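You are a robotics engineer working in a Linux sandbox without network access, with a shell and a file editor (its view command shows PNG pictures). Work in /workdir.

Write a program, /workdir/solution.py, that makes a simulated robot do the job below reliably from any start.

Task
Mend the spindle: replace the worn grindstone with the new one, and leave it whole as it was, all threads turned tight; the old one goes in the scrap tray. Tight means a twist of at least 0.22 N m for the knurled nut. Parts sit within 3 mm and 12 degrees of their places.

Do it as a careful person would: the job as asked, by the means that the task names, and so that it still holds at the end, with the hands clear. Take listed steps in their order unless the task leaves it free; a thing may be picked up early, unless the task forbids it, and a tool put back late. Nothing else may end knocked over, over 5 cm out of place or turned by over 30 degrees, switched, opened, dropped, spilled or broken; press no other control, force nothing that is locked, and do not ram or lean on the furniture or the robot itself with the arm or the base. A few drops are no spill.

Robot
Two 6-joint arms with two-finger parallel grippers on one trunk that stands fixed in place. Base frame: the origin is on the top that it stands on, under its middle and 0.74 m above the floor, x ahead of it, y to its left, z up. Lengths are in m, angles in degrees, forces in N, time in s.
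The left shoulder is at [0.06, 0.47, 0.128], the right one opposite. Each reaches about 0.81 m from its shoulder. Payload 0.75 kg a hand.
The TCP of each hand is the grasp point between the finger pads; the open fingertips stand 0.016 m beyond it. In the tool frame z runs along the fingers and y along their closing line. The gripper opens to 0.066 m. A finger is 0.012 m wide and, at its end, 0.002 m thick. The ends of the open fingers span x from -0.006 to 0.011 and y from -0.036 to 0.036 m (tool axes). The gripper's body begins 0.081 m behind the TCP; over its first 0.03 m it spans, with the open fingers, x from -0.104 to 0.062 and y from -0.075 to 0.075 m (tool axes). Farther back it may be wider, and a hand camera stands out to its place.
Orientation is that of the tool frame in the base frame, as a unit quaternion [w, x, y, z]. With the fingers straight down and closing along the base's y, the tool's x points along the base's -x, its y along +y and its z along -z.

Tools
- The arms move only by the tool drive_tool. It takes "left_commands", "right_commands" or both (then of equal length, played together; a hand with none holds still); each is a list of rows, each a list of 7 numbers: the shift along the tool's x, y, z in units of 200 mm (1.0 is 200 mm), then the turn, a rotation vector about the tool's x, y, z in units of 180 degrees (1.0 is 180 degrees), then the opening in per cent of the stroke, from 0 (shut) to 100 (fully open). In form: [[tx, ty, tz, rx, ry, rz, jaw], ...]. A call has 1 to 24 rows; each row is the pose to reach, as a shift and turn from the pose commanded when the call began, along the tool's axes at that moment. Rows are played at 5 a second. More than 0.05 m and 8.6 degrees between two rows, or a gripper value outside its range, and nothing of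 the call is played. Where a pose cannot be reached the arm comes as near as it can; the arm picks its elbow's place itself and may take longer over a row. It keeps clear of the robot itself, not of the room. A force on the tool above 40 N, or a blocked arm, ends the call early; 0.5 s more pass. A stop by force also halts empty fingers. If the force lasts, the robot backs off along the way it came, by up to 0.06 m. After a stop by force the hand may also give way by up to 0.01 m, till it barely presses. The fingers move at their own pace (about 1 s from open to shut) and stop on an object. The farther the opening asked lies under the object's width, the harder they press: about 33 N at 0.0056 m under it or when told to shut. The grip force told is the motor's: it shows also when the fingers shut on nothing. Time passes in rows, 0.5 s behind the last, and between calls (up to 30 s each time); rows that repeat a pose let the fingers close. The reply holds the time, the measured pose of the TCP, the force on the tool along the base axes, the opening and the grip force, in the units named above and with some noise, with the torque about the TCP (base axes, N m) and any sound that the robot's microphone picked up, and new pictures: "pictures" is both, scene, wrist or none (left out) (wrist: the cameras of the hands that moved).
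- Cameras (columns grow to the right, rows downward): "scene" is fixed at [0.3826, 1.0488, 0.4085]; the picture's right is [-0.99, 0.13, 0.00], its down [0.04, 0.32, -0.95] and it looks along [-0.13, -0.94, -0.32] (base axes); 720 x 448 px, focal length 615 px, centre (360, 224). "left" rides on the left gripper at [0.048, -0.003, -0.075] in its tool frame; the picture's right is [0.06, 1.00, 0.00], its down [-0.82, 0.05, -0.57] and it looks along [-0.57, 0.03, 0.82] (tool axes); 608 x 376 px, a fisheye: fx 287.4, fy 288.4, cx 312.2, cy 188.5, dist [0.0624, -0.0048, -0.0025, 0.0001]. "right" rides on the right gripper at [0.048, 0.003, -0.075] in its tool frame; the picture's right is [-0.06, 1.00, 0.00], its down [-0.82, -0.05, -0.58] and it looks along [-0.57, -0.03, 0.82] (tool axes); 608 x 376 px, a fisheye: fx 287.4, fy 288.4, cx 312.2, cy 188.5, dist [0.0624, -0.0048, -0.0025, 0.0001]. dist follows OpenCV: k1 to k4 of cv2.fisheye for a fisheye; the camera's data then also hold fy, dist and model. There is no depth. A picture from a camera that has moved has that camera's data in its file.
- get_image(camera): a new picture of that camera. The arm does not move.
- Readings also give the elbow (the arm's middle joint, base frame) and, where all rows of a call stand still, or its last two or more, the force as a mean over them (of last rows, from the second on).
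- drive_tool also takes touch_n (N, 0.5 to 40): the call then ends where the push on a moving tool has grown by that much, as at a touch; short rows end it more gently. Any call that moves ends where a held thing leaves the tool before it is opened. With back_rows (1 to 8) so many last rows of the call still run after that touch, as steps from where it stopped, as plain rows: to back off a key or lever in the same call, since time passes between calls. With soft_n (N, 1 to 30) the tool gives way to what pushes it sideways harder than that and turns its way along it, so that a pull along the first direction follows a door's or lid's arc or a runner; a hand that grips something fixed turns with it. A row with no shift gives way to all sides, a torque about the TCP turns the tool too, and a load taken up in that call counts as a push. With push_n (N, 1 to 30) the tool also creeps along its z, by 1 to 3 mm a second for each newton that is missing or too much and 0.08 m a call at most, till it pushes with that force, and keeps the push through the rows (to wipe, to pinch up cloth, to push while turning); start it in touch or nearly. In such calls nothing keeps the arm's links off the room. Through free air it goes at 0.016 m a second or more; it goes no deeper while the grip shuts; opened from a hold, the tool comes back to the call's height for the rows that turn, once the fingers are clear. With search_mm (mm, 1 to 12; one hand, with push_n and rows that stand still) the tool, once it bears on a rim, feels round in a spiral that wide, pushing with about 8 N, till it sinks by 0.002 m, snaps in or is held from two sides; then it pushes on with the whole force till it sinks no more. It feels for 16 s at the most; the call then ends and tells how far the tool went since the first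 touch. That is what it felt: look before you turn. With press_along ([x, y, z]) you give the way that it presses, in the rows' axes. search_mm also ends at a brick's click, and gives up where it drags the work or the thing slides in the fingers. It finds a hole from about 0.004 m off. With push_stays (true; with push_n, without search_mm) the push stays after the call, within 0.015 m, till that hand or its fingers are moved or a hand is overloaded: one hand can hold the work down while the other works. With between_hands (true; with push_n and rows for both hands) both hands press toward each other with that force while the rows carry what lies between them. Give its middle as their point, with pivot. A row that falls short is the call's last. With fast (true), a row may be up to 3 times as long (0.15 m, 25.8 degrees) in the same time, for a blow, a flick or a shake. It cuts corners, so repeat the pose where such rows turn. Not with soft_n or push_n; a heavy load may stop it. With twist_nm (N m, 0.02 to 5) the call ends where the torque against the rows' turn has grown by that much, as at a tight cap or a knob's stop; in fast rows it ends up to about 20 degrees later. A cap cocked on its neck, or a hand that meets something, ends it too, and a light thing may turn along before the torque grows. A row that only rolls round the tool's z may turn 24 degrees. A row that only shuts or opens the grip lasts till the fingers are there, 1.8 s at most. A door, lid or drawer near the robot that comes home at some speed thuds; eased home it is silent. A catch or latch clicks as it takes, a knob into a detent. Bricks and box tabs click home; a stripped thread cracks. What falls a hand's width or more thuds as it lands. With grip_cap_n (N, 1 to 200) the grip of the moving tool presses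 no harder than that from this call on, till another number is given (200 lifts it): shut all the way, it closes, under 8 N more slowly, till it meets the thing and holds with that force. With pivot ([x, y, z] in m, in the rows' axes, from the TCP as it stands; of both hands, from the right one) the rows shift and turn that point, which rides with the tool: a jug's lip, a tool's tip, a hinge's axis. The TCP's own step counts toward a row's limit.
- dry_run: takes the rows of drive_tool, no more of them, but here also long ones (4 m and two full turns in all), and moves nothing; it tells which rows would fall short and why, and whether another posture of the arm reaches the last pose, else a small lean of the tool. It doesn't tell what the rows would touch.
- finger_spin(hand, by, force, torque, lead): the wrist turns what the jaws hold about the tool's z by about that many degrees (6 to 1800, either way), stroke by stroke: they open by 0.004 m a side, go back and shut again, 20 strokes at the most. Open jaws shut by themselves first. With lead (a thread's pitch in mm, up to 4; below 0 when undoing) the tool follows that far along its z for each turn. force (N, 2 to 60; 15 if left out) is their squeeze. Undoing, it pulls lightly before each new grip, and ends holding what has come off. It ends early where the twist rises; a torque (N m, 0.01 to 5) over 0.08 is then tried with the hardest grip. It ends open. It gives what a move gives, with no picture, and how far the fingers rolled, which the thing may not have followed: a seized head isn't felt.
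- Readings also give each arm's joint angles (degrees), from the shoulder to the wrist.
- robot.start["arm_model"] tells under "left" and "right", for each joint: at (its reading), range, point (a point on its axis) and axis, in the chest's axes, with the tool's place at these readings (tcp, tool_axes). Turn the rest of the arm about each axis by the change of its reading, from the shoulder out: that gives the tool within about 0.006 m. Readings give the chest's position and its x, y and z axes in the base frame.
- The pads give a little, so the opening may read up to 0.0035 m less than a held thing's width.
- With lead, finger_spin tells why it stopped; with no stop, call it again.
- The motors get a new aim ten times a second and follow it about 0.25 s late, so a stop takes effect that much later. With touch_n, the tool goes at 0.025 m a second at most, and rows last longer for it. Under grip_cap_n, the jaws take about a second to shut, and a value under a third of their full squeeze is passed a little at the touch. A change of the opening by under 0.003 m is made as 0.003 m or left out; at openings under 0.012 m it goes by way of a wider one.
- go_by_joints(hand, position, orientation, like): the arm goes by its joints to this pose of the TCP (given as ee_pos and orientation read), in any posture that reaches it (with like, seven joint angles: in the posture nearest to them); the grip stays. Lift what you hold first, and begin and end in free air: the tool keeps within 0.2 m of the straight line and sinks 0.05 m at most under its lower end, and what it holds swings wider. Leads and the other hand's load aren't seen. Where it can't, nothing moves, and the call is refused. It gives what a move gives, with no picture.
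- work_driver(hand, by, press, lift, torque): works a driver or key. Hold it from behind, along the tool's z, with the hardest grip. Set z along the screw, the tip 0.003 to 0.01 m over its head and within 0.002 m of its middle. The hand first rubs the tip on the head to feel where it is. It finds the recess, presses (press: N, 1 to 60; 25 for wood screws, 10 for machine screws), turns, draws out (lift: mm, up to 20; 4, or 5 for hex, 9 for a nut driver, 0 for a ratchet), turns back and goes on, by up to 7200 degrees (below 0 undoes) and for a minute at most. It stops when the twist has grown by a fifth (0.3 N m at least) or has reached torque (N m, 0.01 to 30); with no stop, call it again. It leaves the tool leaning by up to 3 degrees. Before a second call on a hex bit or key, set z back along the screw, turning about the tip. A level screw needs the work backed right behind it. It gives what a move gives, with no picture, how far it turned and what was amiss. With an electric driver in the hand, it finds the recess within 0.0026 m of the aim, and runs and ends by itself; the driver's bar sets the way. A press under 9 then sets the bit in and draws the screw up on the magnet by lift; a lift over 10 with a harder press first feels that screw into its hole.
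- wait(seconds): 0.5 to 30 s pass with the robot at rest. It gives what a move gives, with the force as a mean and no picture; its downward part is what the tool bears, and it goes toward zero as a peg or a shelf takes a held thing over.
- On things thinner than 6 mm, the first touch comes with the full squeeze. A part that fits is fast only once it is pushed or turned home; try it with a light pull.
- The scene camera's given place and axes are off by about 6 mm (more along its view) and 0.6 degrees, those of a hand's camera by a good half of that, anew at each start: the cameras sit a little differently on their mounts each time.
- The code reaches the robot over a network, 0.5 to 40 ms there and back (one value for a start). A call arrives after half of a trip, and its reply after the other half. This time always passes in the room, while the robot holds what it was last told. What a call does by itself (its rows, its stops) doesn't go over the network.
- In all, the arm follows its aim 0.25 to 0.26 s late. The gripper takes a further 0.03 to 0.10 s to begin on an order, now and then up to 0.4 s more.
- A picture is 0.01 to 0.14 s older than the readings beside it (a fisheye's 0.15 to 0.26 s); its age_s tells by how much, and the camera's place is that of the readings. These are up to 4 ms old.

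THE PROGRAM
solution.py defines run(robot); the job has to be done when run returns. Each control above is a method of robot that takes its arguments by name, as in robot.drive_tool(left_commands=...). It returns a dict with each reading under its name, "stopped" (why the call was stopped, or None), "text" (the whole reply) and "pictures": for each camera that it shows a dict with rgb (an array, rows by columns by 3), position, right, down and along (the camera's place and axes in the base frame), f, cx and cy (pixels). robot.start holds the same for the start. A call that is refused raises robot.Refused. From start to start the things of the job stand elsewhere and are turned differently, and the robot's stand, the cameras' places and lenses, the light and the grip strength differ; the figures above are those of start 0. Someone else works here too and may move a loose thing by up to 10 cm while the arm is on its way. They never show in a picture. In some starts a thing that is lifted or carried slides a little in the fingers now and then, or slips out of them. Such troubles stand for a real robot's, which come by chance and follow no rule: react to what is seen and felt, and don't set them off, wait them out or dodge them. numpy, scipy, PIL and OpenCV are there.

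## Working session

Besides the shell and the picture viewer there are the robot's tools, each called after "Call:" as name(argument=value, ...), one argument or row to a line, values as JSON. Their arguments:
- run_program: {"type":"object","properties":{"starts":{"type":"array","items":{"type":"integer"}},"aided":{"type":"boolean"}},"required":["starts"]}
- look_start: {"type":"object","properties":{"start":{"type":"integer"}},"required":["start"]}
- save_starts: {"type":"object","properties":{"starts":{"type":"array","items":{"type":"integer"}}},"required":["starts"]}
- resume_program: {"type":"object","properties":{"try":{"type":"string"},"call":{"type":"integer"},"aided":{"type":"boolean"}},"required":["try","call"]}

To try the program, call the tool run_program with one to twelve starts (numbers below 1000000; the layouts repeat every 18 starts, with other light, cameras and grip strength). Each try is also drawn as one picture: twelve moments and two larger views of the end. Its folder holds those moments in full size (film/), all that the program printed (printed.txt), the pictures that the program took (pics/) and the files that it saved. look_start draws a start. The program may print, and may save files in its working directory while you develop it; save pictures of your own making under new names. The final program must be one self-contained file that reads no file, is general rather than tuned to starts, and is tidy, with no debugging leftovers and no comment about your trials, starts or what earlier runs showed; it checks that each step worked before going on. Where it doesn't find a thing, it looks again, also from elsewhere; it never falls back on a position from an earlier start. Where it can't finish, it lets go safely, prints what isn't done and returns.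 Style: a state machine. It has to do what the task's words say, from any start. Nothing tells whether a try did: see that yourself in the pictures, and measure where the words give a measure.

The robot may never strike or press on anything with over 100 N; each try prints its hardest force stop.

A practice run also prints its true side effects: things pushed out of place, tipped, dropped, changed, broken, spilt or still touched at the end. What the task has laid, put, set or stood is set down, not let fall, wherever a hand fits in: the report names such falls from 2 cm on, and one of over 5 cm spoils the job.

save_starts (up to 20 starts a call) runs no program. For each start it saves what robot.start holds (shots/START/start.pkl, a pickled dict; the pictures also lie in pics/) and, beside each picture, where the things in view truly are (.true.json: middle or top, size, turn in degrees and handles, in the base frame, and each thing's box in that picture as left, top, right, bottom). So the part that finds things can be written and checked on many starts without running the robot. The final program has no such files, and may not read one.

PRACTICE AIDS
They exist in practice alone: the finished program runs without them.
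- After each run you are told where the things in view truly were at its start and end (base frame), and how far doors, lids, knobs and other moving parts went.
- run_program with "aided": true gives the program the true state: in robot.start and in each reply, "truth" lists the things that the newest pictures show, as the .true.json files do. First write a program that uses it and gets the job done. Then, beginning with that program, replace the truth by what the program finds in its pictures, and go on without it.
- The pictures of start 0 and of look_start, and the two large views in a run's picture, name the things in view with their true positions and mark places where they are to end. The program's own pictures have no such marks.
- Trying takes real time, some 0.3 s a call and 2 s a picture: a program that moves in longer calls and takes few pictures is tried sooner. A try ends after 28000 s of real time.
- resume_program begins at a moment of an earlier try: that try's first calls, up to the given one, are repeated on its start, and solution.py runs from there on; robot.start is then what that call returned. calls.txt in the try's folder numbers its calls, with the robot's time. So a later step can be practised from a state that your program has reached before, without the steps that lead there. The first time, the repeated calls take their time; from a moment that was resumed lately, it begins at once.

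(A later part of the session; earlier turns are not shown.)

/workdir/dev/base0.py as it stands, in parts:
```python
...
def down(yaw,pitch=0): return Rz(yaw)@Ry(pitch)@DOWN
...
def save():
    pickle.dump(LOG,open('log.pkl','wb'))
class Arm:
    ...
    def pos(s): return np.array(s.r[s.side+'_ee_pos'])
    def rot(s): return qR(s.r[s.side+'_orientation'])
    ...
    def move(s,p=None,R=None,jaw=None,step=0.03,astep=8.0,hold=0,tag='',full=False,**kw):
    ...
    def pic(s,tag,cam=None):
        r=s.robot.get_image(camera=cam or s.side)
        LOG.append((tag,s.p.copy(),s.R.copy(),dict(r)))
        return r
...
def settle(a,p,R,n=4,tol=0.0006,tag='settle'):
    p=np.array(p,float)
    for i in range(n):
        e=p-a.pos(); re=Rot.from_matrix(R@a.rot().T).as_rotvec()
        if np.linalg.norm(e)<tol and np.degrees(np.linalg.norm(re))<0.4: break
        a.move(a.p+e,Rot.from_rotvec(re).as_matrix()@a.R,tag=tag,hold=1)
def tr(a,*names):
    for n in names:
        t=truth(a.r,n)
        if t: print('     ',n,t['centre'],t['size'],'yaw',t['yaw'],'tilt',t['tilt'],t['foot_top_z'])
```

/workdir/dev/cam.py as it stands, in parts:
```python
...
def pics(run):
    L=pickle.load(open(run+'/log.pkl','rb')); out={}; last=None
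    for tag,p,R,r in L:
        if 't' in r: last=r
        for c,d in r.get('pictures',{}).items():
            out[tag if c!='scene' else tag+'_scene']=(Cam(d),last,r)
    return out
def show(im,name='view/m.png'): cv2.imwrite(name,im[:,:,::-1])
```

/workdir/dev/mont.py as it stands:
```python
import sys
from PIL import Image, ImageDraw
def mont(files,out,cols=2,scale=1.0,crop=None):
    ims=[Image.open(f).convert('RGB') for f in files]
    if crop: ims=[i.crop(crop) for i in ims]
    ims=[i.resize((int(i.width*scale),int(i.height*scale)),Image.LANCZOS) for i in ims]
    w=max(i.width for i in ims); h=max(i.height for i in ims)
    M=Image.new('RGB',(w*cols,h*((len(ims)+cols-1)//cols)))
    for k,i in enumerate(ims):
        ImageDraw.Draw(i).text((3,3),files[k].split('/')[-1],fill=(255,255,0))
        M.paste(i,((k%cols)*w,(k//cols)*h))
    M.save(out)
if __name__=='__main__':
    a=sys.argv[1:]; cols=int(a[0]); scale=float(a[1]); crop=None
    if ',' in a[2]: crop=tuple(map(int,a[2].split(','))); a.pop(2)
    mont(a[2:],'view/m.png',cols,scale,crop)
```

Call:
resume_program(
  try="004_start0",
  call=60,
  aided=true,
)

```text
start 0: the program ran to its end; ended at 544 s after 14 calls; force stops 0; side effects: none; picture: runs/005_start0/film.png
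truly, at the start (base frame, m): new grindstone middle [0.165, 0.057, 0.013], turned 56.0 degrees; clamp flange middle [0.247, 0.177, 0.093], turned -135.0 degrees; knurled nut middle [0.247, 0.177, 0.107], turned -135.0 degrees; wheel guard middle [0.248, 0.177, 0.08], turned -135.0 degrees; worn grindstone middle [0.247, 0.177, 0.074], turned -135.0 degrees; scrap tray top [0.453, 0.396, 0.004], turned -135.0 degrees; scrap tray middle [0.453, 0.396, 0.011], turned -135.0 degrees; leaflet middle [0.398, 0.029, 0.133], turned -136.0 degrees
truly, at the end (base frame, m): new grindstone middle [0.165, 0.057, 0.013], turned 56.0 degrees; clamp flange middle [0.247, 0.177, 0.093], turned -135.0 degrees; knurled nut middle [0.248, 0.177, 0.117], turned -149.0 degrees; wheel guard middle [0.33, 0.318, 0.068], turned -121.0 degrees; worn grindstone middle [0.247, 0.177, 0.074], turned -135.0 degrees; scrap tray top [0.453, 0.396, 0.004], turned -135.0 degrees; leaflet middle [0.398, 0.029, 0.133], turned -136.0 degrees; scrap tray middle [0.453, 0.396, 0.011], turned -135.0 degrees
up         t=267.9 p=[0.2476 0.1825 0.1179] err=[-1.8  2.8 -6.2] rerr=[1.  0.6 0. ] F=[-0.5, 0.5, -4.0] T=[-0.18, -0.05, 0.01] w=0.046 g=0.1 stop=None
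spin       t=333.1 p=[0.2495 0.1814 0.1184] err=[ 0.1  1.7 -5.7] rerr=[0.3 0.3 3.3] F=[-0.8, 1.1, -0.4] T=[-0.15, -0.07, 0.0] w=0.066 g=0.0 stop=None
fingers rolled: -360.0
strokes: 5
      knurled nut [0.247, 0.177, 0.117] [0.034, 0.034, 0.014] yaw -155.0 tilt 0 [0.11, 0.124]
spin       t=367.4 p=[0.2492 0.1792 0.1203] err=[-0.2 -0.5 -3.8] rerr=[0.1 0.4 2.3] F=[-0.6, 2.2, -1.0] T=[-0.14, -0.06, -0.02] w=0.0478 g=0.1 stop=None
fingers rolled: -360.0
strokes: 3
      knurled nut [0.247, 0.177, 0.117] [0.034, 0.034, 0.014] yaw -155.0 tilt 0 [0.11, 0.124]
spin       t=438.6 p=[0.2498 0.1822 0.1158] err=[ 0.4  2.5 -8.3] rerr=[0.4 1.  9.5] F=[0.2, -0.9, 0.3] T=[0.15, 0.06, -0.02] w=0.066 g=0.1 stop=None
fingers rolled: -360.0
strokes: 4
      knurled nut [0.248, 0.177, 0.117] [0.034, 0.034, 0.014] yaw -152.0 tilt 0 [0.11, 0.124]
spin       t=473.8 p=[0.2495 0.1804 0.1172] err=[ 0.1  0.7 -6.9] rerr=[0.3 1.  9.2] F=[0.6, -0.5, -0.5] T=[-0.09, -0.12, 0.01] w=0.046 g=0.1 stop=None
fingers rolled: -360.0
strokes: 3
      knurled nut [0.247, 0.177, 0.117] [0.034, 0.034, 0.014] yaw -148.0 tilt 0 [0.11, 0.124]
spin       t=508.5 p=[0.2492 0.1797 0.1179] err=[-0.2  0.  -6.2] rerr=[0.2 0.9 9.3] F=[0.4, -1.6, 1.7] T=[0.2, 0.07, 0.01] w=0.047 g=0.1 stop=None
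fingers rolled: -360.0
strokes: 3
      knurled nut [0.247, 0.177, 0.117] [0.034, 0.034, 0.014] yaw -148.0 tilt 0 [0.11, 0.124]
spin       t=543.9 p=[0.2498 0.1806 0.119 ] err=[ 0.4  0.9 -5.1] rerr=[0.5 1.  9.1] F=[-1.0, 1.5, -0.3] T=[-0.12, -0.05, 0.02] w=0.0465 g=0.1 stop=None
fingers rolled: -360.0
strokes: 3
      knurled nut [0.248, 0.177, 0.117] [0.034, 0.034, 0.014] yaw -149.0 tilt 0 [0.11, 0.124]
```

```bash
cd /workdir && R=$(ls -d runs/* | tail -1); echo $R; ls $R/pics | grep png | tr '\n' ' '
```

```text
runs/005_start0
075_left.png 077_left.png 080_left.png 083_left.png 086_left.png 089_left.png 092_left.png 095_left.png 
```

```bash
cd /workdir && cat > dev/e5.py <<'EOF'
def brief(r): print('\n'.join(l for l in r['text'].split('\n') if not l.startswith(('right_','chest','left_','t:'))))
def rel(a,p,R=None,**kw):
    """move so that the reading should become p, R"""
    R=a.rot() if R is None else R
    return a.move(a.p+np.array(p)-a.pos(),R@a.rot().T@a.R,**kw)
def setdown(a,name,xy,z,D):
    rel(a,[*xy,a.pos()[2]],D,tag='carry')
    rel(a,[*xy,z+0.02],D,tag='lower',hold=1); a.pic(name+'_low')
    z0=a.pos()[2]
    a.move(a.p+[0,0,-0.035],tag='touch',step=0.004,touch_n=3); a.p=a.pos()
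    a.r['truth']=a.pic(name+'_touch')['truth']; tr(a,name)
    a.move(jaw=100,tag='open',hold=1); a.pic(name+'_open')
    a.move(a.p+[0,0,0.04],tag='up',hold=1); a.pic(name+'_up')
    a.move(a.p+[0,0,0.13],tag='up',hold=1); a.r['truth']=a.pic(name+'_high')['truth']; tr(a,name)
def look(a,S,D,name):
    rel(a,S+[-0.03,0.03,0.17],D,tag='look',hold=2); a.pic(name+'1')
    rel(a,S+[-0.06,0.06,0.10],D,tag='look',hold=2); a.pic(name+'2')
    rel(a,S+[-0.04,0.04,0.15],D,tag='look',hold=2)
    rel(a,S+[0,0,0.14],D,tag='look',hold=2); settle(a,S+[0,0,0.14],D,n=1); a.pic(name+'3'); a.pic(name,'scene')
def run(robot):
    a=Arm(robot,'left'); D=down(-45); S=np.array([0.2495,0.1805,0])
    a.move(jaw=0,tag='shut',hold=2); a.pic('nutgrip')
    a.move(a.p+[0,0,0.025],tag='lift',step=0.005,hold=1); a.r['truth']=a.pic('nutlift')['truth']; tr(a,'knurled nut')
    a.move(a.p+[0,0,0.03],tag='lift',hold=1)
    rel(a,S+[0,0,0.17],D,hold=1); a.pic('nutheld170')
    setdown(a,'knurled nut',(0.17,0.31),0.016,D)
    look(a,S,D,'f')
    rel(a,S+[0,0,0.107],D,hold=1); a.pic('fopen')
    a.move(jaw=0,tag='shut',hold=2); a.pic('fgrip')
    a.move(a.p+[0,0,0.045],tag='lift',step=0.005,hold=1); a.r['truth']=a.pic('flift')['truth']; tr(a,'clamp flange')
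    a.move(a.p+[0,0,0.03],tag='lift',hold=1)
    setdown(a,'clamp flange',(0.11,0.22),0.02,D)
    look(a,S,D,'w')
    rel(a,S+[0,0,0.10],D,hold=1); rel(a,S+[0,0,0.082],D,hold=1,step=0.005); a.pic('wopen')
    a.move(jaw=0,tag='shut',hold=2); a.pic('wgrip')
    a.move(a.p+[0,0,0.07],tag='lift',step=0.005,hold=1); a.r['truth']=a.pic('wlift')['truth']; tr(a,'worn grindstone')
    a.move(a.p+[0,0,0.06],tag='lift',hold=1)
    rel(a,[0.45,0.2,0.21],D)
    setdown(a,'worn grindstone',(0.453,0.396),0.025,down(0))
    rel(a,[0.42,0.36,0.25],D)
    rel(a,S+[0,0,0.25],D)
    look(a,S,D,'b')
    save()
EOF
cat dev/base0.py dev/e5.py > solution.py; tail -1 runs/005_start0/calls.txt
```

```text
74 543.9 s get_image
```

Call:
resume_program(
  try="005_start0",
  call=74,
  aided=true,
)

```text
start 0: the program ran to its end; ended at 623 s after 85 calls; force stops 0; side effects: none; picture: runs/006_start0/film.png
truly, at the start (base frame, m): new grindstone middle [0.165, 0.057, 0.013], turned 56.0 degrees; clamp flange middle [0.247, 0.177, 0.093], turned -135.0 degrees; knurled nut middle [0.247, 0.177, 0.107], turned -135.0 degrees; wheel guard middle [0.248, 0.177, 0.08], turned -135.0 degrees; worn grindstone middle [0.247, 0.177, 0.074], turned -135.0 degrees; scrap tray top [0.453, 0.396, 0.004], turned -135.0 degrees; scrap tray middle [0.453, 0.396, 0.011], turned -135.0 degrees; leaflet middle [0.398, 0.029, 0.133], turned -136.0 degrees
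truly, at the end (base frame, m): new grindstone middle [0.165, 0.057, 0.013], turned 56.0 degrees; clamp flange middle [0.119, 0.21, 0.007], turned -137.0 degrees; knurled nut middle [0.167, 0.307, 0.007], turned 94.0 degrees; wheel guard middle [0.33, 0.318, 0.068], turned -121.0 degrees; worn grindstone middle [0.454, 0.388, 0.017], turned -90.0 degrees; scrap tray top [0.453, 0.396, 0.004], turned -135.0 degrees; leaflet middle [0.398, 0.029, 0.133], turned -136.0 degrees; scrap tray middle [0.453, 0.396, 0.011], turned -135.0 degrees
 t=601.3 p=[0.451  0.2008 0.2204] err=[ -0.7   3.8 -80.6] rerr=[-0.3 -0.2 -0. ] F=[-7.1, 5.2, -6.0] T=[-0.02, -0.15, 0.06] w=0.0573 g=32.7 stop=None
carry      t=603.2 p=[0.4548 0.395  0.2119] err=[  1.1   2.8 -89.1] rerr=[-0.9  0.9 -0.1] F=[8.4, -0.8, 1.6] T=[0.12, 0.15, 0.0] w=0.0573 g=32.4 stop=None
lower      t=605.1 p=[0.4533 0.3895 0.055 ] err=[  1.4  -3.7 -79.1] rerr=[-1.  -0.5  0.1] F=[1.6, 0.3, 2.0] T=[-0.03, 0.21, 0.03] w=0.0573 g=32.5 stop=None
touch      t=607.7 p=[0.4544 0.3892 0.0239] err=[  2.5  -4.  -75.2] rerr=[-1.1 -0.7  0.1] F=[2.8, -0.5, 1.8] T=[0.04, -0.08, 0.04] w=0.0573 g=32.8 stop=stopped in row 9 (left hand): the force on the tool changed by as much as was asked; the commanded pose now lies on the row's line, as far along as the tool got
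      worn grindstone [0.454, 0.388, 0.017] [0.058, 0.058, 0.025] yaw -90.0 tilt 0 [0.004, 0.029]
open       t=608.8 p=[0.4532 0.3893 0.0239] err=[-1.2  0.1  0. ] rerr=[-1.  -0.4  0.2] F=[2.3, -1.0, -1.4] T=[-0.07, -0.18, 0.06] w=0.066 g=0.0 stop=None
up         t=609.9 p=[0.449  0.3902 0.0554] err=[-5.4  1.  -8.5] rerr=[-0.6  0.9  0.2] F=[-0.7, -0.7, -3.3] T=[-0.07, -0.18, -0.01] w=0.066 g=0.0 stop=None
up         t=611.6 p=[0.4524 0.3912 0.187 ] err=[-2.   2.  -6.9] rerr=[-0.6  0.8  0.2] F=[-0.3, -0.5, -3.0] T=[-0.09, -0.2, 0.05] w=0.066 g=0.1 stop=None
      worn grindstone [0.454, 0.388, 0.017] [0.058, 0.058, 0.025] yaw -90.0 tilt 0 [0.004, 0.029]
           t=613.4 p=[0.4187 0.3633 0.2502] err=[-3.3  5.3 -6.7] rerr=[-0.7  0.6  0.3] F=[-0.7, 0.3, -4.8] T=[0.02, -0.2, 0.0] w=0.066 g=0.2 stop=None
           t=615.7 p=[0.2475 0.1795 0.2573] err=[-5.3  4.3  0.6] rerr=[-0.6 -0.4 -0.4] F=[-3.3, 4.4, -3.2] T=[-0.14, -0.02, 0.0] w=0.066 g=0.0 stop=None
look       t=617.4 p=[0.2235 0.2101 0.1696] err=[-1.3  3.9  0.2] rerr=[-0.1 -0.7 -0. ] F=[3.6, -5.4, 1.6] T=[0.24, 0.05, 0.01] w=0.066 g=0.0 stop=None
look       t=618.9 p=[0.1912 0.2407 0.1014] err=[0.4 4.1 1.6] rerr=[-0.1 -0.8 -0.2] F=[2.2, -4.7, 0.6] T=[0.19, 0.07, -0.04] w=0.066 g=0.1 stop=None
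look       t=620.2 p=[0.2048 0.224  0.1493] err=[-4.3  7.6  0.9] rerr=[-0.5 -1.  -0.3] F=[-2.7, 3.8, -2.5] T=[-0.14, -0.17, 0.03] w=0.066 g=0.1 stop=None
look       t=621.8 p=[0.2471 0.1805 0.1402] err=[-6.7  7.6  1.1] rerr=[-0.4 -0.8 -0.3] F=[-2.7, 3.4, -1.5] T=[-0.01, -0.09, -0.06] w=0.066 g=0.0 stop=None
settle     t=622.7 p=[0.2501 0.1803 0.1396] err=[-6.1  7.4  0.7] rerr=[-0.3 -0.5 -0.2] F=[-3.1, 4.4, -1.4] T=[0.04, -0.08, -0.04] w=0.066 g=0.1 stop=None
```

```bash
cd /workdir && R=$(ls -d runs/* | tail -1); echo $R; grep -v '^look\|^settle\|^up\|^carry' $R/printed.txt | cut -c1-190 | head -24
```

```text
runs/006_start0
shut       t=545.4 p=[0.2499 0.1805 0.1187] err=[ 0.  -0.1  0. ] rerr=[ 0.  -0.   0.1] F=[-1.0, 0.9, -0.3] T=[-0.13, -0.03, 0.0] w=0.0305 g=33.4 stop=None
lift       t=547.1 p=[0.2475 0.1836 0.1358] err=[-2.4  3.  -7.9] rerr=[1.2 0.7 0.1] F=[-0.2, -1.1, -5.2] T=[-0.18, -0.11, 0.02] w=0.0305 g=32.7 stop=None
      knurled nut [0.245, 0.179, 0.134] [0.034, 0.034, 0.014] yaw -149.0 tilt 2 [0.127, 0.142]
lift       t=548.2 p=[0.2493 0.1817 0.1648] err=[-0.6  1.1 -8.9] rerr=[ 1.2  0.7 -0. ] F=[-0.1, -0.1, -4.8] T=[-0.17, -0.1, 0.02] w=0.0305 g=33.1 stop=None
           t=552.0 p=[0.2479 0.1796 0.1731] err=[-2.2  0.2 -5.8] rerr=[0.9 0.6 0.2] F=[2.0, -2.7, -1.8] T=[0.14, 0.15, 0.0] w=0.0305 g=33.0 stop=None
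lower      t=555.4 p=[0.1706 0.3106 0.0374] err=[ 1.6 -3.2  3.4] rerr=[-0.5 -0.3 -0.3] F=[0.6, -0.9, 2.2] T=[0.15, 0.2, 0.0] w=0.0305 g=33.1 stop=None
touch      t=557.4 p=[0.1699 0.3111 0.0162] err=[ 0.9 -2.7 17.2] rerr=[-0.5 -0.3 -0.1] F=[1.6, -2.1, 3.0] T=[0.11, 0.05, 0.02] w=0.0305 g=32.7 stop=stopped in row 8 (left hand): the force on
      knurled nut [0.168, 0.308, 0.015] [0.034, 0.034, 0.014] yaw 93.0 tilt 2 [0.008, 0.023]
open       t=558.7 p=[0.1696 0.3108 0.0166] err=[-0.3 -0.3  0.4] rerr=[-0.7 -0.2 -0.3] F=[3.0, -2.9, -2.1] T=[-0.17, -0.09, 0.03] w=0.0655 g=0.0 stop=None
      knurled nut [0.167, 0.307, 0.007] [0.034, 0.034, 0.014] yaw 94.0 tilt 0 [0.0, 0.014]
           t=569.6 p=[0.2502 0.1815 0.1127] err=[-0.3  2.   4.1] rerr=[-0.7 -0.2 -0.1] F=[1.2, -0.9, 2.8] T=[0.17, 0.13, 0.05] w=0.0655 g=0.0 stop=None
shut       t=571.4 p=[0.2494 0.1809 0.1118] err=[-1.1  1.4  3.2] rerr=[-0.4 -0.2 -0.1] F=[-0.4, 0.6, 2.7] T=[0.0, -0.17, -0.03] w=0.026 g=33.3 stop=None
lift       t=573.9 p=[0.2487 0.1827 0.1453] err=[-1.8  3.2 -8.3] rerr=[ 0.8  0.7 -0.2] F=[-0.2, -0.7, -4.9] T=[-0.16, -0.08, 0.02] w=0.026 g=32.9 stop=None
      clamp flange [0.246, 0.179, 0.127] [0.04, 0.04, 0.014] yaw -135.0 tilt 0 [0.12, 0.134]
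lift       t=574.8 p=[0.2483 0.1842 0.1769] err=[-2.2  4.7 -6.7] rerr=[ 0.8  0.7 -0.2] F=[-0.2, -0.4, -4.6] T=[-0.2, -0.07, 0.01] w=0.026 g=33.5 stop=None
lower      t=577.0 p=[0.122  0.2175 0.1802] err=[ 21.7  -0.6 137.1] rerr=[-0.3 -0.8 -0.1] F=[1.4, -5.0, 2.0] T=[0.16, 0.08, -0.03] w=0.026 g=33.1 stop=None
touch      t=579.3 p=[0.1229 0.2154 0.1493] err=[ 22.6  -2.7 141.2] rerr=[-1.1 -1.  -0.1] F=[0.2, -0.6, 2.4] T=[0.13, 0.1, 0.04] w=0.026 g=33.0 stop=None
      clamp flange [0.119, 0.21, 0.131] [0.04, 0.04, 0.014] yaw -136.0 tilt 2 [0.123, 0.139]
open       t=580.8 p=[0.1241 0.2152 0.1474] err=[ 1.2 -0.2 -1.9] rerr=[-0.7 -0.9 -0.1] F=[0.3, 1.8, -0.3] T=[-0.13, -0.03, 0.01] w=0.066 g=0.0 stop=None
      clamp flange [0.119, 0.21, 0.007] [0.04, 0.04, 0.014] yaw -137.0 tilt 0 [0.0, 0.014]
           t=591.2 p=[0.252  0.1799 0.0998] err=[  1.   -1.6 -76.4] rerr=[-0.9 -0.7  0.1] F=[0.2, -0.4, 2.5] T=[0.15, 0.11, 0.0] w=0.066 g=0.0 stop=None
           t=592.7 p=[0.2504 0.1808 0.0821] err=[  1.9  -1.3 -76.3] rerr=[-0.9 -0.8  0. ] F=[1.4, -1.0, 3.5] T=[0.16, 0.13, 0.06] w=0.066 g=0.0 stop=None
shut       t=594.4 p=[0.25   0.1806 0.0808] err=[  1.5  -1.5 -77.6] rerr=[-0.9 -1.1  0.1] F=[2.6, -2.6, 8.3] T=[0.3, 0.13, 0.0] w=0.0573 g=33.0 stop=None
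lift       t=598.1 p=[0.2473 0.1847 0.1382] err=[ -1.2   2.6 -90.2] rerr=[ 0.6 -0.   0. ] F=[0.0, -0.5, -5.2] T=[-0.15, -0.06, 0.02] w=0.0573 g=32.4 stop=None
```

```bash
cd /workdir && python3 -c "
import pickle
L=pickle.load(open('runs/006_start0/log.pkl','rb'))
for tag,p,R,r in L:
    if 't' in r and 574<r['t']<580: print(tag,p,r['left_joint angles'],[l for l in r['text'].split('\n') if not l.startswith(('right_','chest','left_','t:'))])
print([t for t,p,R,r in L if r.get('pictures')])
"; cat > dev/tags.py <<'EOF'
import sys; sys.path.insert(0,'dev')
from cam import *
def tile(ims,cols):
    h=max(i.shape[0] for i in ims); w=max(i.shape[1] for i in ims)
    M=np.zeros((h*((len(ims)+cols-1)//cols),w*cols,3),np.uint8)
    for k,i in enumerate(ims): M[(k//cols)*h:(k//cols)*h+i.shape[0],(k%cols)*w:(k%cols)*w+i.shape[1]]=i
    return M
if __name__=='__main__':
    P=pics(sys.argv[1]); cols=int(sys.argv[2]); sc=float(sys.argv[3]); x0,y0,x1,y1=map(int,sys.argv[4].split(','))
    ims=[]
    for t in sys.argv[5:]:
        im=cv2.resize(P[t][0].rgb[y0:y1,x0:x1],None,fx=sc,fy=sc,interpolation=cv2.INTER_CUBIC); cv2.putText(im,t,(4,14),0,0.5,(255,255,0)); ims.append(im)
    show(tile(ims,cols))
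EOF
python3 dev/tags.py runs/006_start0 4 1.5 190,0,440,250 nutgrip nutheld170 f1 f2 f3 fgrip w1 w2 w3 wopen wlift b1 b2 b3 "knurled nut_up" "worn grindstone_up"
```

```text
lift [0.2505 0.1795 0.1836] [56.8, -1.8, 0.0, 102.0, -0.3, 80.8, 12.1] ["left joints allow a turn about the tool's z of: [180.0, -160.0]"]
carry [0.1122 0.2153 0.1836] [76.7, -18.3, 0.0, 118.2, -0.6, 79.5, 31.8] ["left hand out of reach, approached as far as the arm can: row 5 (row 5: the arm would meet the robot's body; short by 0.009 m and 0.0 degrees)", "left joints allow a turn about the tool's z of: [10.0, -140.0]"]
lower [0.1003 0.2181 0.0431] [76.7, -18.3, 0.0, 118.2, -0.6, 79.5, 31.8] ["left hand out of reach, approached as far as the arm can: row 1 (row 1: the arm would meet the robot's body; short by 0.027 m and 0.0 degrees)", "left joints allow a turn about the tool's z of: [10.0, -140.0]"]
touch [0.1003 0.2181 0.0081] [76.6, -17.0, 0.0, 123.2, -0.6, 72.4, 31.8] ["left joints allow a turn about the tool's z of: [200.0, -140.0]"]
['nutgrip', 'nutlift', 'nutheld170', 'knurled nut_low', 'knurled nut_touch', 'knurled nut_open', 'knurled nut_up', 'knurled nut_high', 'f1', 'f2', 'f3', 'f', 'fopen', 'fgrip', 'flift', 'clamp flange_low', 'clamp flange_touch', 'clamp flange_open', 'clamp flange_up', 'clamp flange_high', 'w1', 'w2', 'w3', 'w', 'wopen', 'wgrip', 'wlift', 'worn grindstone_low', 'worn grindstone_touch', 'worn grindstone_open', 'worn grindstone_up', 'worn grindstone_high', 'b1', 'b2', 'b3', 'b']
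```

View /workdir/view/m.png

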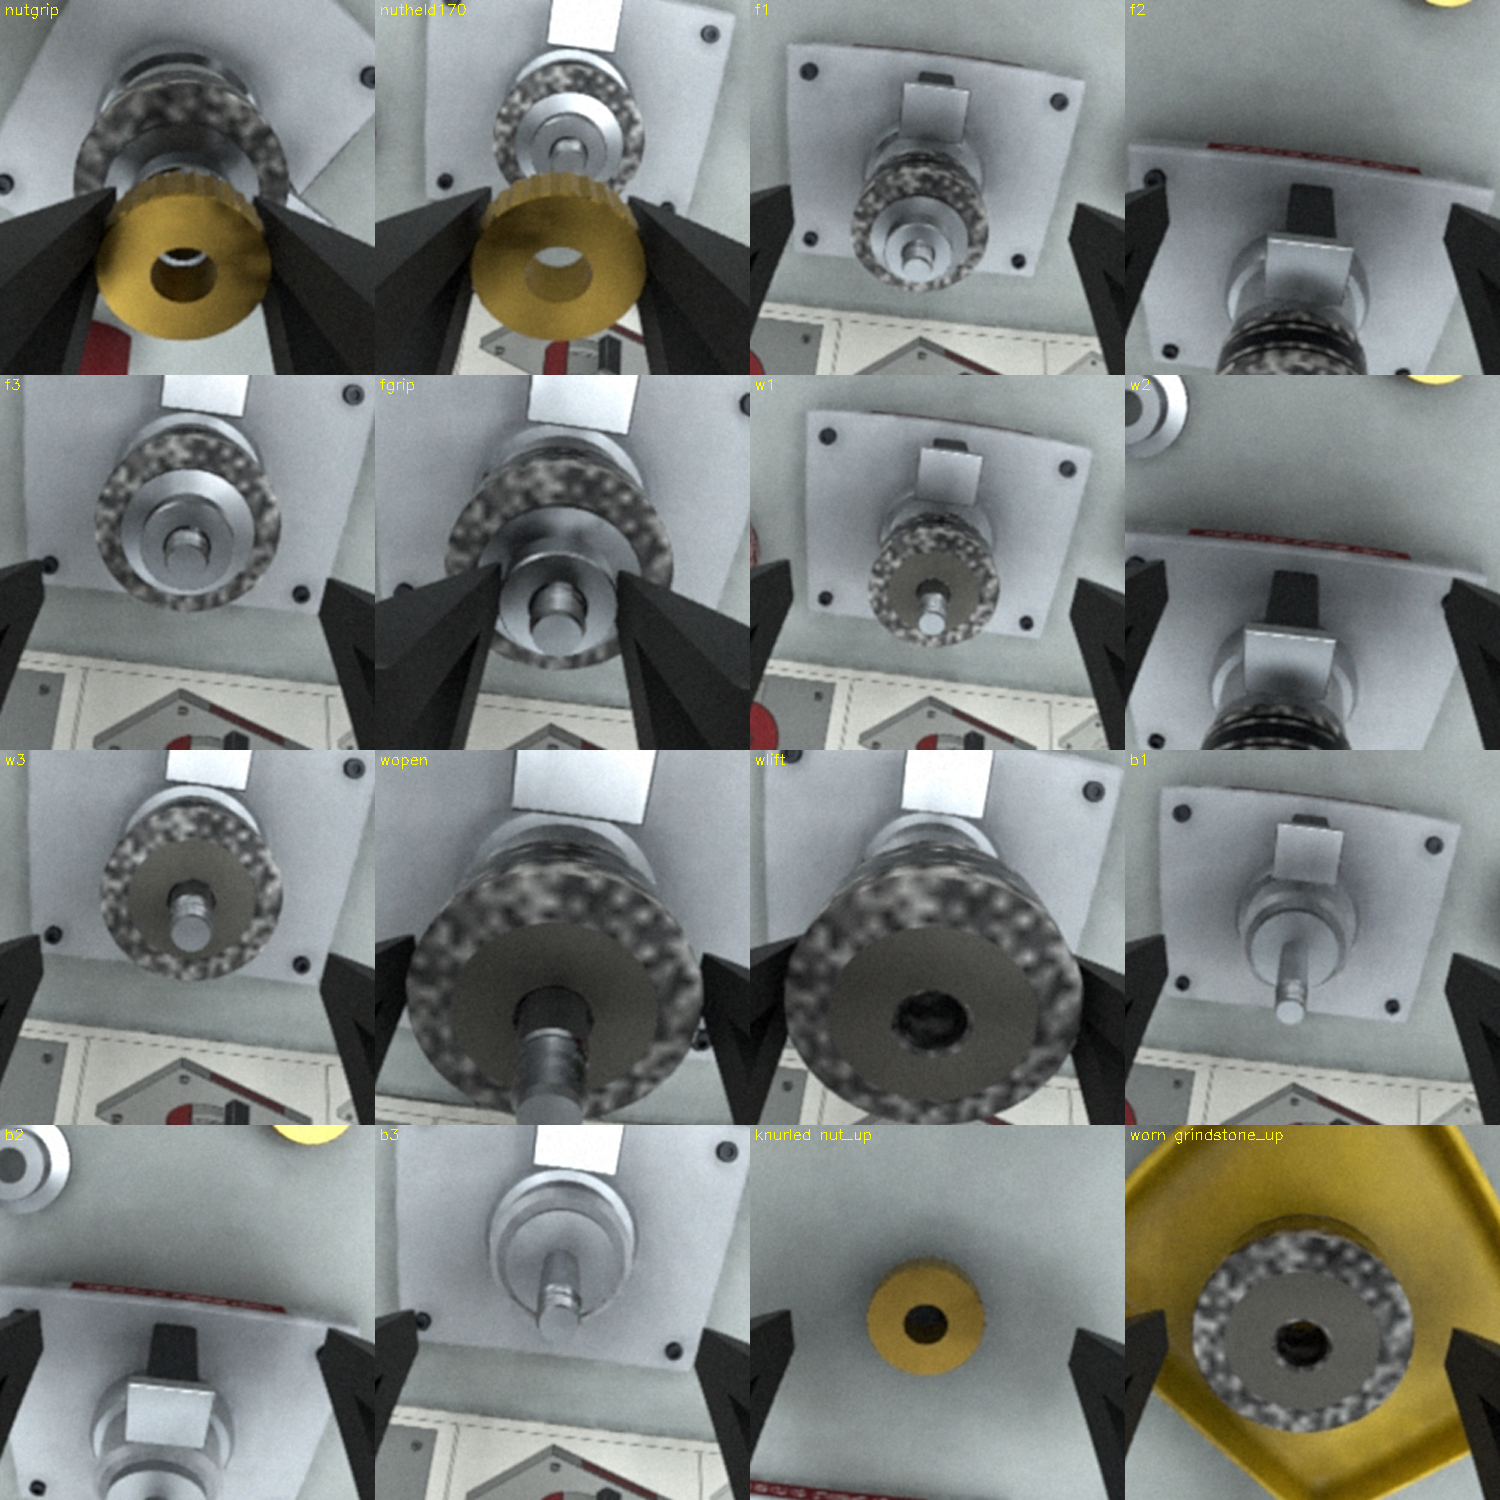

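```bash
cd /workdir
cat > dev/e6.py <<'EOF'
def run(robot):
    a=Arm(robot,'left')
    a.move([0.3,0.2,0.3],down(-45),hold=1)
    def row(p,R):
        return [float(v) for v in list(a.R.T@(np.array(p)-a.p)/0.2)+list(Rot.from_matrix(a.R.T@R).as_rotvec()/np.pi)+[100]]
    t0=time.time()
    for z in (0.02,0.18,0.3):
      for yaw in (0,-45,-90,-135):
        print('z',z,'yaw',yaw)
        for y in np.arange(0.35,-0.11,-0.05):
            s=''
            for x in (0.0,0.04,0.08,0.12,0.16,0.2):
                r=robot.dry_run(left_commands=[row([0.3,y,z],down(yaw)),row([x,y,z],down(yaw))])
                t=r['text']
                s+= ' .' if 'fall short' not in t else ' B' if 'body' in t else ' S' if 'stretch' in t else ' ?'
                if x==0.08 and z==0.02 and yaw==-45 or s[-1]=='?': print('         ',x,t)
            print('  %5.2f'%y,s)
    print(time.time()-t0)
EOF
cat dev/base0.py dev/e6.py > solution.py
```

```text
(no output)
```

Call:
run_program(
  starts=[0],
)

```text
start 0: the program ran to its end; ended at 3 s after 721 calls; force stops 0; side effects: none; picture: runs/007_start0/film.png
truly, at the start (base frame, m): new grindstone middle [0.165, 0.057, 0.013], turned 56.0 degrees; clamp flange middle [0.247, 0.177, 0.093], turned -135.0 degrees; knurled nut middle [0.247, 0.177, 0.107], turned -135.0 degrees; wheel guard middle [0.248, 0.177, 0.08], turned -135.0 degrees; worn grindstone middle [0.247, 0.177, 0.074], turned -135.0 degrees; scrap tray top [0.453, 0.396, 0.004], turned -135.0 degrees; scrap tray middle [0.453, 0.396, 0.011], turned -135.0 degrees; leaflet middle [0.398, 0.029, 0.133], turned -136.0 degrees
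truly, at the end (base frame, m): new grindstone middle [0.165, 0.057, 0.013], turned 56.0 degrees; clamp flange middle [0.247, 0.177, 0.093], turned -135.0 degrees; knurled nut middle [0.247, 0.177, 0.107], turned -135.0 degrees; wheel guard middle [0.248, 0.177, 0.08], turned -135.0 degrees; worn grindstone middle [0.247, 0.177, 0.074], turned -135.0 degrees; scrap tray top [0.453, 0.396, 0.004], turned -135.0 degrees; leaflet middle [0.398, 0.029, 0.133], turned -136.0 degrees; scrap tray middle [0.453, 0.396, 0.011], turned -135.0 degrees
se axes)
   0.00  ? ? ? ? ? ?
          0.0 left hand would fall short: row 1, 2 (row 1: joint 5 at its end (1 is at the shoulder); short by 0.105 m and 38.0 degrees; no clear posture reaches the last pose from here)
          0.04 left hand would fall short: row 1, 2 (row 1: joint 5 at its end (1 is at the shoulder); short by 0.105 m and 38.0 degrees; no clear posture reaches the last pose from here)
          0.08 left hand would fall short: row 1, 2 (row 1: joint 5 at its end (1 is at the shoulder); short by 0.105 m and 38.0 degrees; no clear posture reaches the last pose from here)
          0.12 left hand would fall short: row 1, 2 (row 1: joint 5 at its end (1 is at the shoulder); short by 0.105 m and 38.0 degrees; no clear posture reaches the last pose from here)
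          0.16 left hand would fall short: row 1, 2 (row 1: joint 5 at its end (1 is at the shoulder); short by 0.105 m and 38.0 degrees; no clear posture reaches the last pose from here; it does with the tool turned by [-30.0, 0.0, 0.0] degrees about the base axes)
          0.2 left hand would fall short: row 1, 2 (row 1: joint 5 at its end (1 is at the shoulder); short by 0.105 m and 38.0 degrees; no clear posture reaches the last pose from here; it does with the tool turned by [-30.0, 0.0, 0.0] degrees about the base axes)
  -0.05  ? ? ? ? ? ?
          0.0 left hand would fall short: row 1, 2 (row 1: joint 5 at its end (1 is at the shoulder); short by 0.154 m and 46.0 degrees; no clear posture reaches the last pose from here)
          0.04 left hand would fall short: row 1, 2 (row 1: joint 5 at its end (1 is at the shoulder); short by 0.154 m and 46.0 degrees; no clear posture reaches the last pose from here)
          0.08 left hand would fall short: row 1, 2 (row 1: joint 5 at its end (1 is at the shoulder); short by 0.154 m and 46.0 degrees; no clear posture reaches the last pose from here)
          0.12 left hand would fall short: row 1, 2 (row 1: joint 5 at its end (1 is at the shoulder); short by 0.154 m and 46.0 degrees; no clear posture reaches the last pose from here)
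          0.16 left hand would fall short: row 1, 2 (row 1: joint 5 at its end (1 is at the shoulder); short by 0.154 m and 46.0 degrees; no clear posture reaches the last pose from here)
          0.2 left hand would fall short: row 1, 2 (row 1: joint 5 at its end (1 is at the shoulder); short by 0.154 m and 46.0 degrees; no clear posture reaches the last pose from here)
  -0.10  ? ? ? ? ? ?
198.6547236442566
```

```bash
cd /workdir && R=$(ls -d runs/* | tail -1); echo $R; grep '^         ' $R/printed.txt | cut -c1-250 | head -14;  grep -v '^         ' $R/printed.txt | tail -n +2 | python3 -c "
import sys
L=[l.rstrip() for l in sys.stdin]; B=[L[i:i+11] for i in range(0,132,11)]
for g in range(3):
    for k in range(11): print(' | '.join(b[k].ljust(22) for b in B[g*4:g*4+4]))
print(L[-1])"
```

```text
runs/007_start0
           t=2.1 p=[0.2984 0.2012 0.3015] err=[-1.6  1.2  1.5] rerr=[ 0.6 -0.   0.2] F=[-3.5, 3.5, -6.0] T=[-0.12, -0.13, -0.02] w=0.066 g=0.1 stop=None
          0.08 left hand would fall short: row 2 (row 2: the arm would meet the robot's body; short by 0.064 m and 0.0 degrees; no clear posture reaches the last pose from here)
          0.08 left hand would fall short: row 2 (row 2: the arm would meet the robot's body; short by 0.021 m and 0.0 degrees; no clear posture reaches the last pose from here; it does with the tool turned by [-11.0, 11.0, 0.0] degrees about the bas
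          0.08 left hand would fall short: row 2 (row 2: the arm would meet the robot's body; short by 0.032 m and 0.0 degrees; no clear posture reaches the last pose from here; it does with the tool turned by [-11.0, 11.0, 0.0] degrees about the bas
          0.08 left hand would fall short: row 2 (row 2: the arm would meet the robot's body; short by 0.045 m and 0.0 degrees; no clear posture reaches the last pose from here; it does with the tool turned by [-11.0, 11.0, 0.0] degrees about the bas
          0.08 left hand would fall short: row 2 (row 2: the arm would meet the robot's body; short by 0.055 m and 0.0 degrees; no clear posture reaches the last pose from here; it does with the tool turned by [-21.0, 21.0, 0.0] degrees about the bas
          0.08 left hand would fall short: row 2 (row 2: the arm would meet the robot's body; short by 0.067 m and 0.0 degrees; no clear posture reaches the last pose from here; it does with the tool turned by [-21.0, 21.0, 0.0] degrees about the bas
          0.08 left hand would fall short: row 2 (row 2: the arm would meet the robot's body; short by 0.079 m and 0.0 degrees; no clear posture reaches the last pose from here; it does with the tool turned by [-21.0, 21.0, 0.0] degrees about the bas
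          0.08 left hand would fall short: row 2 (row 2: the arm would meet the robot's body; short by 0.092 m and 0.0 degrees; no clear posture reaches the last pose from here)
          0.08 left hand would fall short: row 2 (row 2: the arm would meet the robot's body; short by 0.103 m and 0.0 degrees; no clear posture reaches the last pose from here)
          0.08 left hand would fall short: row 1, 2 (row 1: the arm is stretched; short by 0.04 m and 0.0 degrees; no clear posture reaches the last pose from here)
          0.0 left hand would fall short: row 1, 2 (row 1: joint 2 at its end (1 is at the shoulder); short by 0.039 m and 4.0 degrees; no clear posture reaches the last pose from here)
          0.04 left hand would fall short: row 1, 2 (row 1: joint 2 at its end (1 is at the shoulder); short by 0.039 m and 4.0 degrees; no clear posture reaches the last pose from here)
          0.08 left hand would fall short: row 1, 2 (row 1: joint 2 at its end (1 is at the shoulder); short by 0.039 m and 4.0 degrees; no clear posture reaches the last pose from here)
   0.35  B B B B B .   |    0.35  B B B B . .   |    0.35  B B B B B .   |    0.35  B B B B B .  
   0.30  B B B . . .   |    0.30  B B B . . .   |    0.30  B B B . . .   |    0.30  B B B . . .  
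   0.25  B B B . . .   |    0.25  B B B . . .   |    0.25  B B B . . .   |    0.25  B B B . . .  
   0.20  B B B B . .   |    0.20  B B B B . .   |    0.20  B B B B . .   |    0.20  B B B . . .  
   0.15  B B B B . .   |    0.15  B B B B . .   |    0.15  B B B B . .   |    0.15  B B B B . .  
   0.10  B B B B . .   |    0.10  B B B B . .   |    0.10  B B B B . .   |    0.10  B B B B . .  
   0.05  B B B B . .   |    0.05  B B B B . .   |    0.05  B B B B . .   |    0.05  B B B B . .  
   0.00  B B B B B .   |    0.00  B B B B B .   |    0.00  B B B B B .   |    0.00  B B B B B .  
  -0.05  B B B B B .   |   -0.05  B B B B B .   |   -0.05  B B B B B .   |   -0.05  B B B B B .  
  -0.10  S S S S S S   |   -0.10  S S S S S S   |   -0.10  ? ? ? ? ? ?   |   -0.10  S S S S S S  
z 0.02 yaw -45         | z 0.02 yaw -90         | z 0.02 yaw -135        | z 0.18 yaw 0          
   0.35  B B B . . .   |    0.35  B B B . . .   |    0.35  B B B . . .   |    0.35  B B B . . .  
   0.30  B B B . . .   |    0.30  B B B . . .   |    0.30  B B B . . .   |    0.30  B B B . . .  
   0.25  B B B . . .   |    0.25  B B B . . .   |    0.25  B B B . . .   |    0.25  B B B . . .  
   0.20  B B B B . .   |    0.20  B B B B . .   |    0.20  B B B B . .   |    0.20  B B B . . .  
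   0.15  B B B B . .   |    0.15  B B B B . .   |    0.15  B B B B . .   |    0.15  B B B B . .  
   0.10  B B B B . .   |    0.10  B B B B . .   |    0.10  B B B B . .   |    0.10  B B B B . .  
   0.05  B B B B . .   |    0.05  B B B B . .   |    0.05  B B B B . .   |    0.05  B B B B . .  
   0.00  B B B B B .   |    0.00  B B B B B .   |    0.00  B B B B B .   |    0.00  B B B B B .  
  -0.05  S S S S S S   |   -0.05  S S S S S S   |   -0.05  S S S S S S   |   -0.05  S S S S S S  
  -0.10  S S S S S S   |   -0.10  S S S S S S   |   -0.10  S S S S S S   |   -0.10  S S S S S S  
z 0.18 yaw -45         | z 0.18 yaw -90         | z 0.18 yaw -135        | z 0.3 yaw 0           
   0.35  B B B . . .   |    0.35  B B B . . .   |    0.35  B B B . . .   |    0.35  B B B . . .  
   0.30  B B B . . .   |    0.30  B B B . . .   |    0.30  B B B . . .   |    0.30  B B B . . .  
   0.25  B B B . . .   |    0.25  B B B . . .   |    0.25  B B B . . .   |    0.25  B B B . . .  
   0.20  B B B B . .   |    0.20  B B B B . .   |    0.20  B B B B . .   |    0.20  B B B B . .  
   0.15  B B B B . .   |    0.15  B B B B . .   |    0.15  B B B B . .   |    0.15  B B B B . .  
   0.10  B B B B . .   |    0.10  B B B B . .   |    0.10  B B B B . .   |    0.10  B B B B . .  
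   0.05  ? ? ? ? ? ?   |    0.05  ? ? ? ? ? ?   |    0.05  ? ? ? ? ? ?   |    0.05  ? ? ? ? ? ?  
   0.00  ? ? ? ? ? ?   |    0.00  ? ? ? ? ? ?   |    0.00  ? ? ? ? ? ?   |    0.00  ? ? ? ? ? ?  
  -0.05  ? ? ? ? ? ?   |   -0.05  ? ? ? ? ? ?   |   -0.05  ? ? ? ? ? ?   |   -0.05  ? ? ? ? ? ?  
  -0.10  ? ? ? ? ? ?   |   -0.10  ? ? ? ? ? ?   |   -0.10  ? ? ? ? ? ?   |   -0.10  ? ? ? ? ? ?  
z 0.3 yaw -45          | z 0.3 yaw -90          | z 0.3 yaw -135         | 198.6547236442566     
198.6547236442566
```

```bash
cd /workdir && python3 -c "
import pickle
for s in range(18):
    d=pickle.load(open(f'shots/{s}/start.pkl','rb')); m=d['arm_model']
    print(s,m['left']['point'][1],m['right']['point'][1],m['left']['range'][0],d['left_joint angles'],d['right_joint angles'],d['pictures']['left']['f'],d['pictures']['left']['cx'],d['pictures']['left']['rgb'].shape[:2],d['pictures']['scene']['rgb'].shape[:2])
"
cat > dev/e7.py <<'EOF'
def run(robot):
  for side,sg in (('left',1),('right',-1)):
    a=Arm(robot,side)
    def row(p,R):
        return [float(v) for v in list(a.R.T@(np.array(p)-a.p)/0.2)+list(Rot.from_matrix(a.R.T@R).as_rotvec()/np.pi)+[100]]
    for (y,z) in ((0.2,0.12),(0.1,0.12),(0.0,0.12),(0.0,0.02)):
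        r=robot.dry_run(**{side+'_commands':[row([0.3,sg*0.35,0.25],down(0)),row([0.3,sg*y,z],down(0)),row([0.05,sg*y,z],down(0))]})
        print(side,y,z,r['text'][:150])
EOF
cat dev/base0.py dev/e7.py > solution.py
```

```text
0 [0.06, 0.47, 0.0] [0.06, -0.47, 0.0] [-175.0, 175.0] [17.9, -25.6, 0.0, 102.5, -0.1, 103.8, 17.8] [0.0, -19.2, 0.0, 90.9, 0.0, 108.9, 0.1] 287.4 312.2 (376, 608) (448, 720)
1 [0.06, 0.47, 0.0] [0.06, -0.47, 0.0] [-175.0, 175.0] [28.8, -22.1, 0.0, 91.8, 0.0, 111.0, 28.7] [0.0, -19.1, 0.0, 90.9, 0.1, 108.8, -0.1] 287.4 312.2 (376, 608) (448, 720)
2 [0.06, 0.47, 0.0] [0.06, -0.47, 0.0] [-175.0, 175.0] [28.6, -12.1, 0.0, 86.8, 0.0, 106.1, 28.4] [0.1, -19.1, 0.0, 90.9, -0.1, 108.9, 0.1] 287.4 312.2 (376, 608) (448, 720)
3 [0.06, 0.47, 0.0] [0.06, -0.47, 0.0] [-175.0, 175.0] [52.5, 21.2, 0.0, 53.7, 0.0, 106.0, 52.1] [50.5, 9.0, 0.0, 71.3, 0.0, 100.5, 50.3] 287.4 312.2 (376, 608) (448, 720)
4 [0.06, 0.47, 0.0] [0.06, -0.47, 0.0] [-175.0, 175.0] [22.8, -14.1, 0.0, 76.7, -0.1, 118.1, 22.8] [0.1, -19.1, 0.0, 90.9, 0.1, 108.9, -0.1] 287.4 312.2 (376, 608) (448, 720)
5 [0.06, 0.47, 0.0] [0.06, -0.47, 0.0] [-175.0, 175.0] [23.4, -13.7, 0.0, 83.3, 0.1, 111.1, 23.4] [0.1, -19.1, 0.0, 90.9, -0.1, 108.9, 0.0] 287.4 312.2 (376, 608) (448, 720)
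6 [0.06, 0.47, 0.0] [0.06, -0.47, 0.0] [-175.0, 175.0] [28.1, -12.9, 0.0, 96.7, 0.2, 96.9, 28.0] [0.0, -19.1, 0.0, 90.9, -0.1, 109.0, -0.2] 287.4 312.2 (376, 608) (448, 720)
7 [0.06, 0.47, 0.0] [0.06, -0.47, 0.0] [-175.0, 175.0] [8.4, -6.9, 0.0, 80.0, -0.2, 107.7, 8.4] [0.1, -19.1, 0.0, 90.8, 0.0, 108.9, 0.1] 287.4 312.2 (376, 608) (448, 720)
8 [0.06, 0.47, 0.0] [0.06, -0.47, 0.0] [-175.0, 175.0] [25.9, -24.1, 0.0, 93.5, 0.1, 111.3, 25.8] [0.0, -19.1, 0.0, 90.9, -0.1, 108.9, -0.2] 287.4 312.2 (376, 608) (448, 720)
9 [0.06, 0.47, 0.0] [0.06, -0.47, 0.0] [-175.0, 175.0] [28.5, -17.8, 0.0, 101.2, -0.1, 97.3, 28.4] [0.0, -19.1, 0.0, 90.8, 0.0, 108.9, 0.1] 287.4 312.2 (376, 608) (448, 720)
10 [0.06, 0.47, 0.0] [0.06, -0.47, 0.0] [-175.0, 175.0] [20.1, -15.9, 0.0, 99.5, 0.0, 97.0, 20.0] [0.1, -19.1, 0.0, 90.9, 0.0, 108.9, 0.0] 287.4 312.2 (376, 608) (448, 720)
11 [0.06, 0.47, 0.0] [0.06, -0.47, 0.0] [-175.0, 175.0] [15.8, -5.2, 0.0, 82.6, -0.1, 103.5, 15.7] [0.0, -19.1, 0.0, 90.8, -0.1, 108.9, -0.2] 287.4 312.2 (376, 608) (448, 720)
12 [0.06, 0.47, 0.0] [0.06, -0.47, 0.0] [-175.0, 175.0] [26.9, -10.6, 0.0, 76.8, 0.0, 114.6, 26.8] [0.1, -19.1, 0.0, 90.9, 0.0, 108.9, -0.2] 287.4 312.2 (376, 608) (448, 720)
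13 [0.06, 0.47, 0.0] [0.06, -0.47, 0.0] [-175.0, 175.0] [61.7, 26.6, 0.0, 45.0, 0.0, 109.3, 61.4] [49.8, 3.4, 0.0, 78.7, 0.1, 98.8, 49.4] 287.4 312.2 (376, 608) (448, 720)
14 [0.06, 0.47, 0.0] [0.06, -0.47, 0.0] [-175.0, 175.0] [11.6, -16.2, 0.0, 92.6, -0.1, 104.3, 11.6] [0.1, -19.1, 0.0, 90.9, 0.0, 108.9, 0.1] 287.4 312.2 (376, 608) (448, 720)
15 [0.06, 0.47, 0.0] [0.06, -0.47, 0.0] [-175.0, 175.0] [-3.0, -10.8, 0.0, 79.8, -0.1, 111.7, -3.0] [0.0, -19.1, 0.0, 90.9, 0.0, 109.0, 0.1] 287.4 312.2 (376, 608) (448, 720)
16 [0.06, 0.47, 0.0] [0.06, -0.47, 0.0] [-175.0, 175.0] [35.4, -15.8, 0.0, 80.9, -0.1, 115.5, 35.2] [0.0, -19.1, 0.0, 90.8, 0.1, 108.9, 0.0] 287.4 312.2 (376, 608) (448, 720)
17 [0.06, 0.47, 0.0] [0.06, -0.47, 0.0] [-175.0, 175.0] [0.2, -2.6, 0.0, 80.8, -0.1, 102.5, 0.1] [18.3, -3.8, 0.0, 81.4, 0.1, 102.5, 18.3] 287.4 312.2 (376, 608) (448, 720)
```

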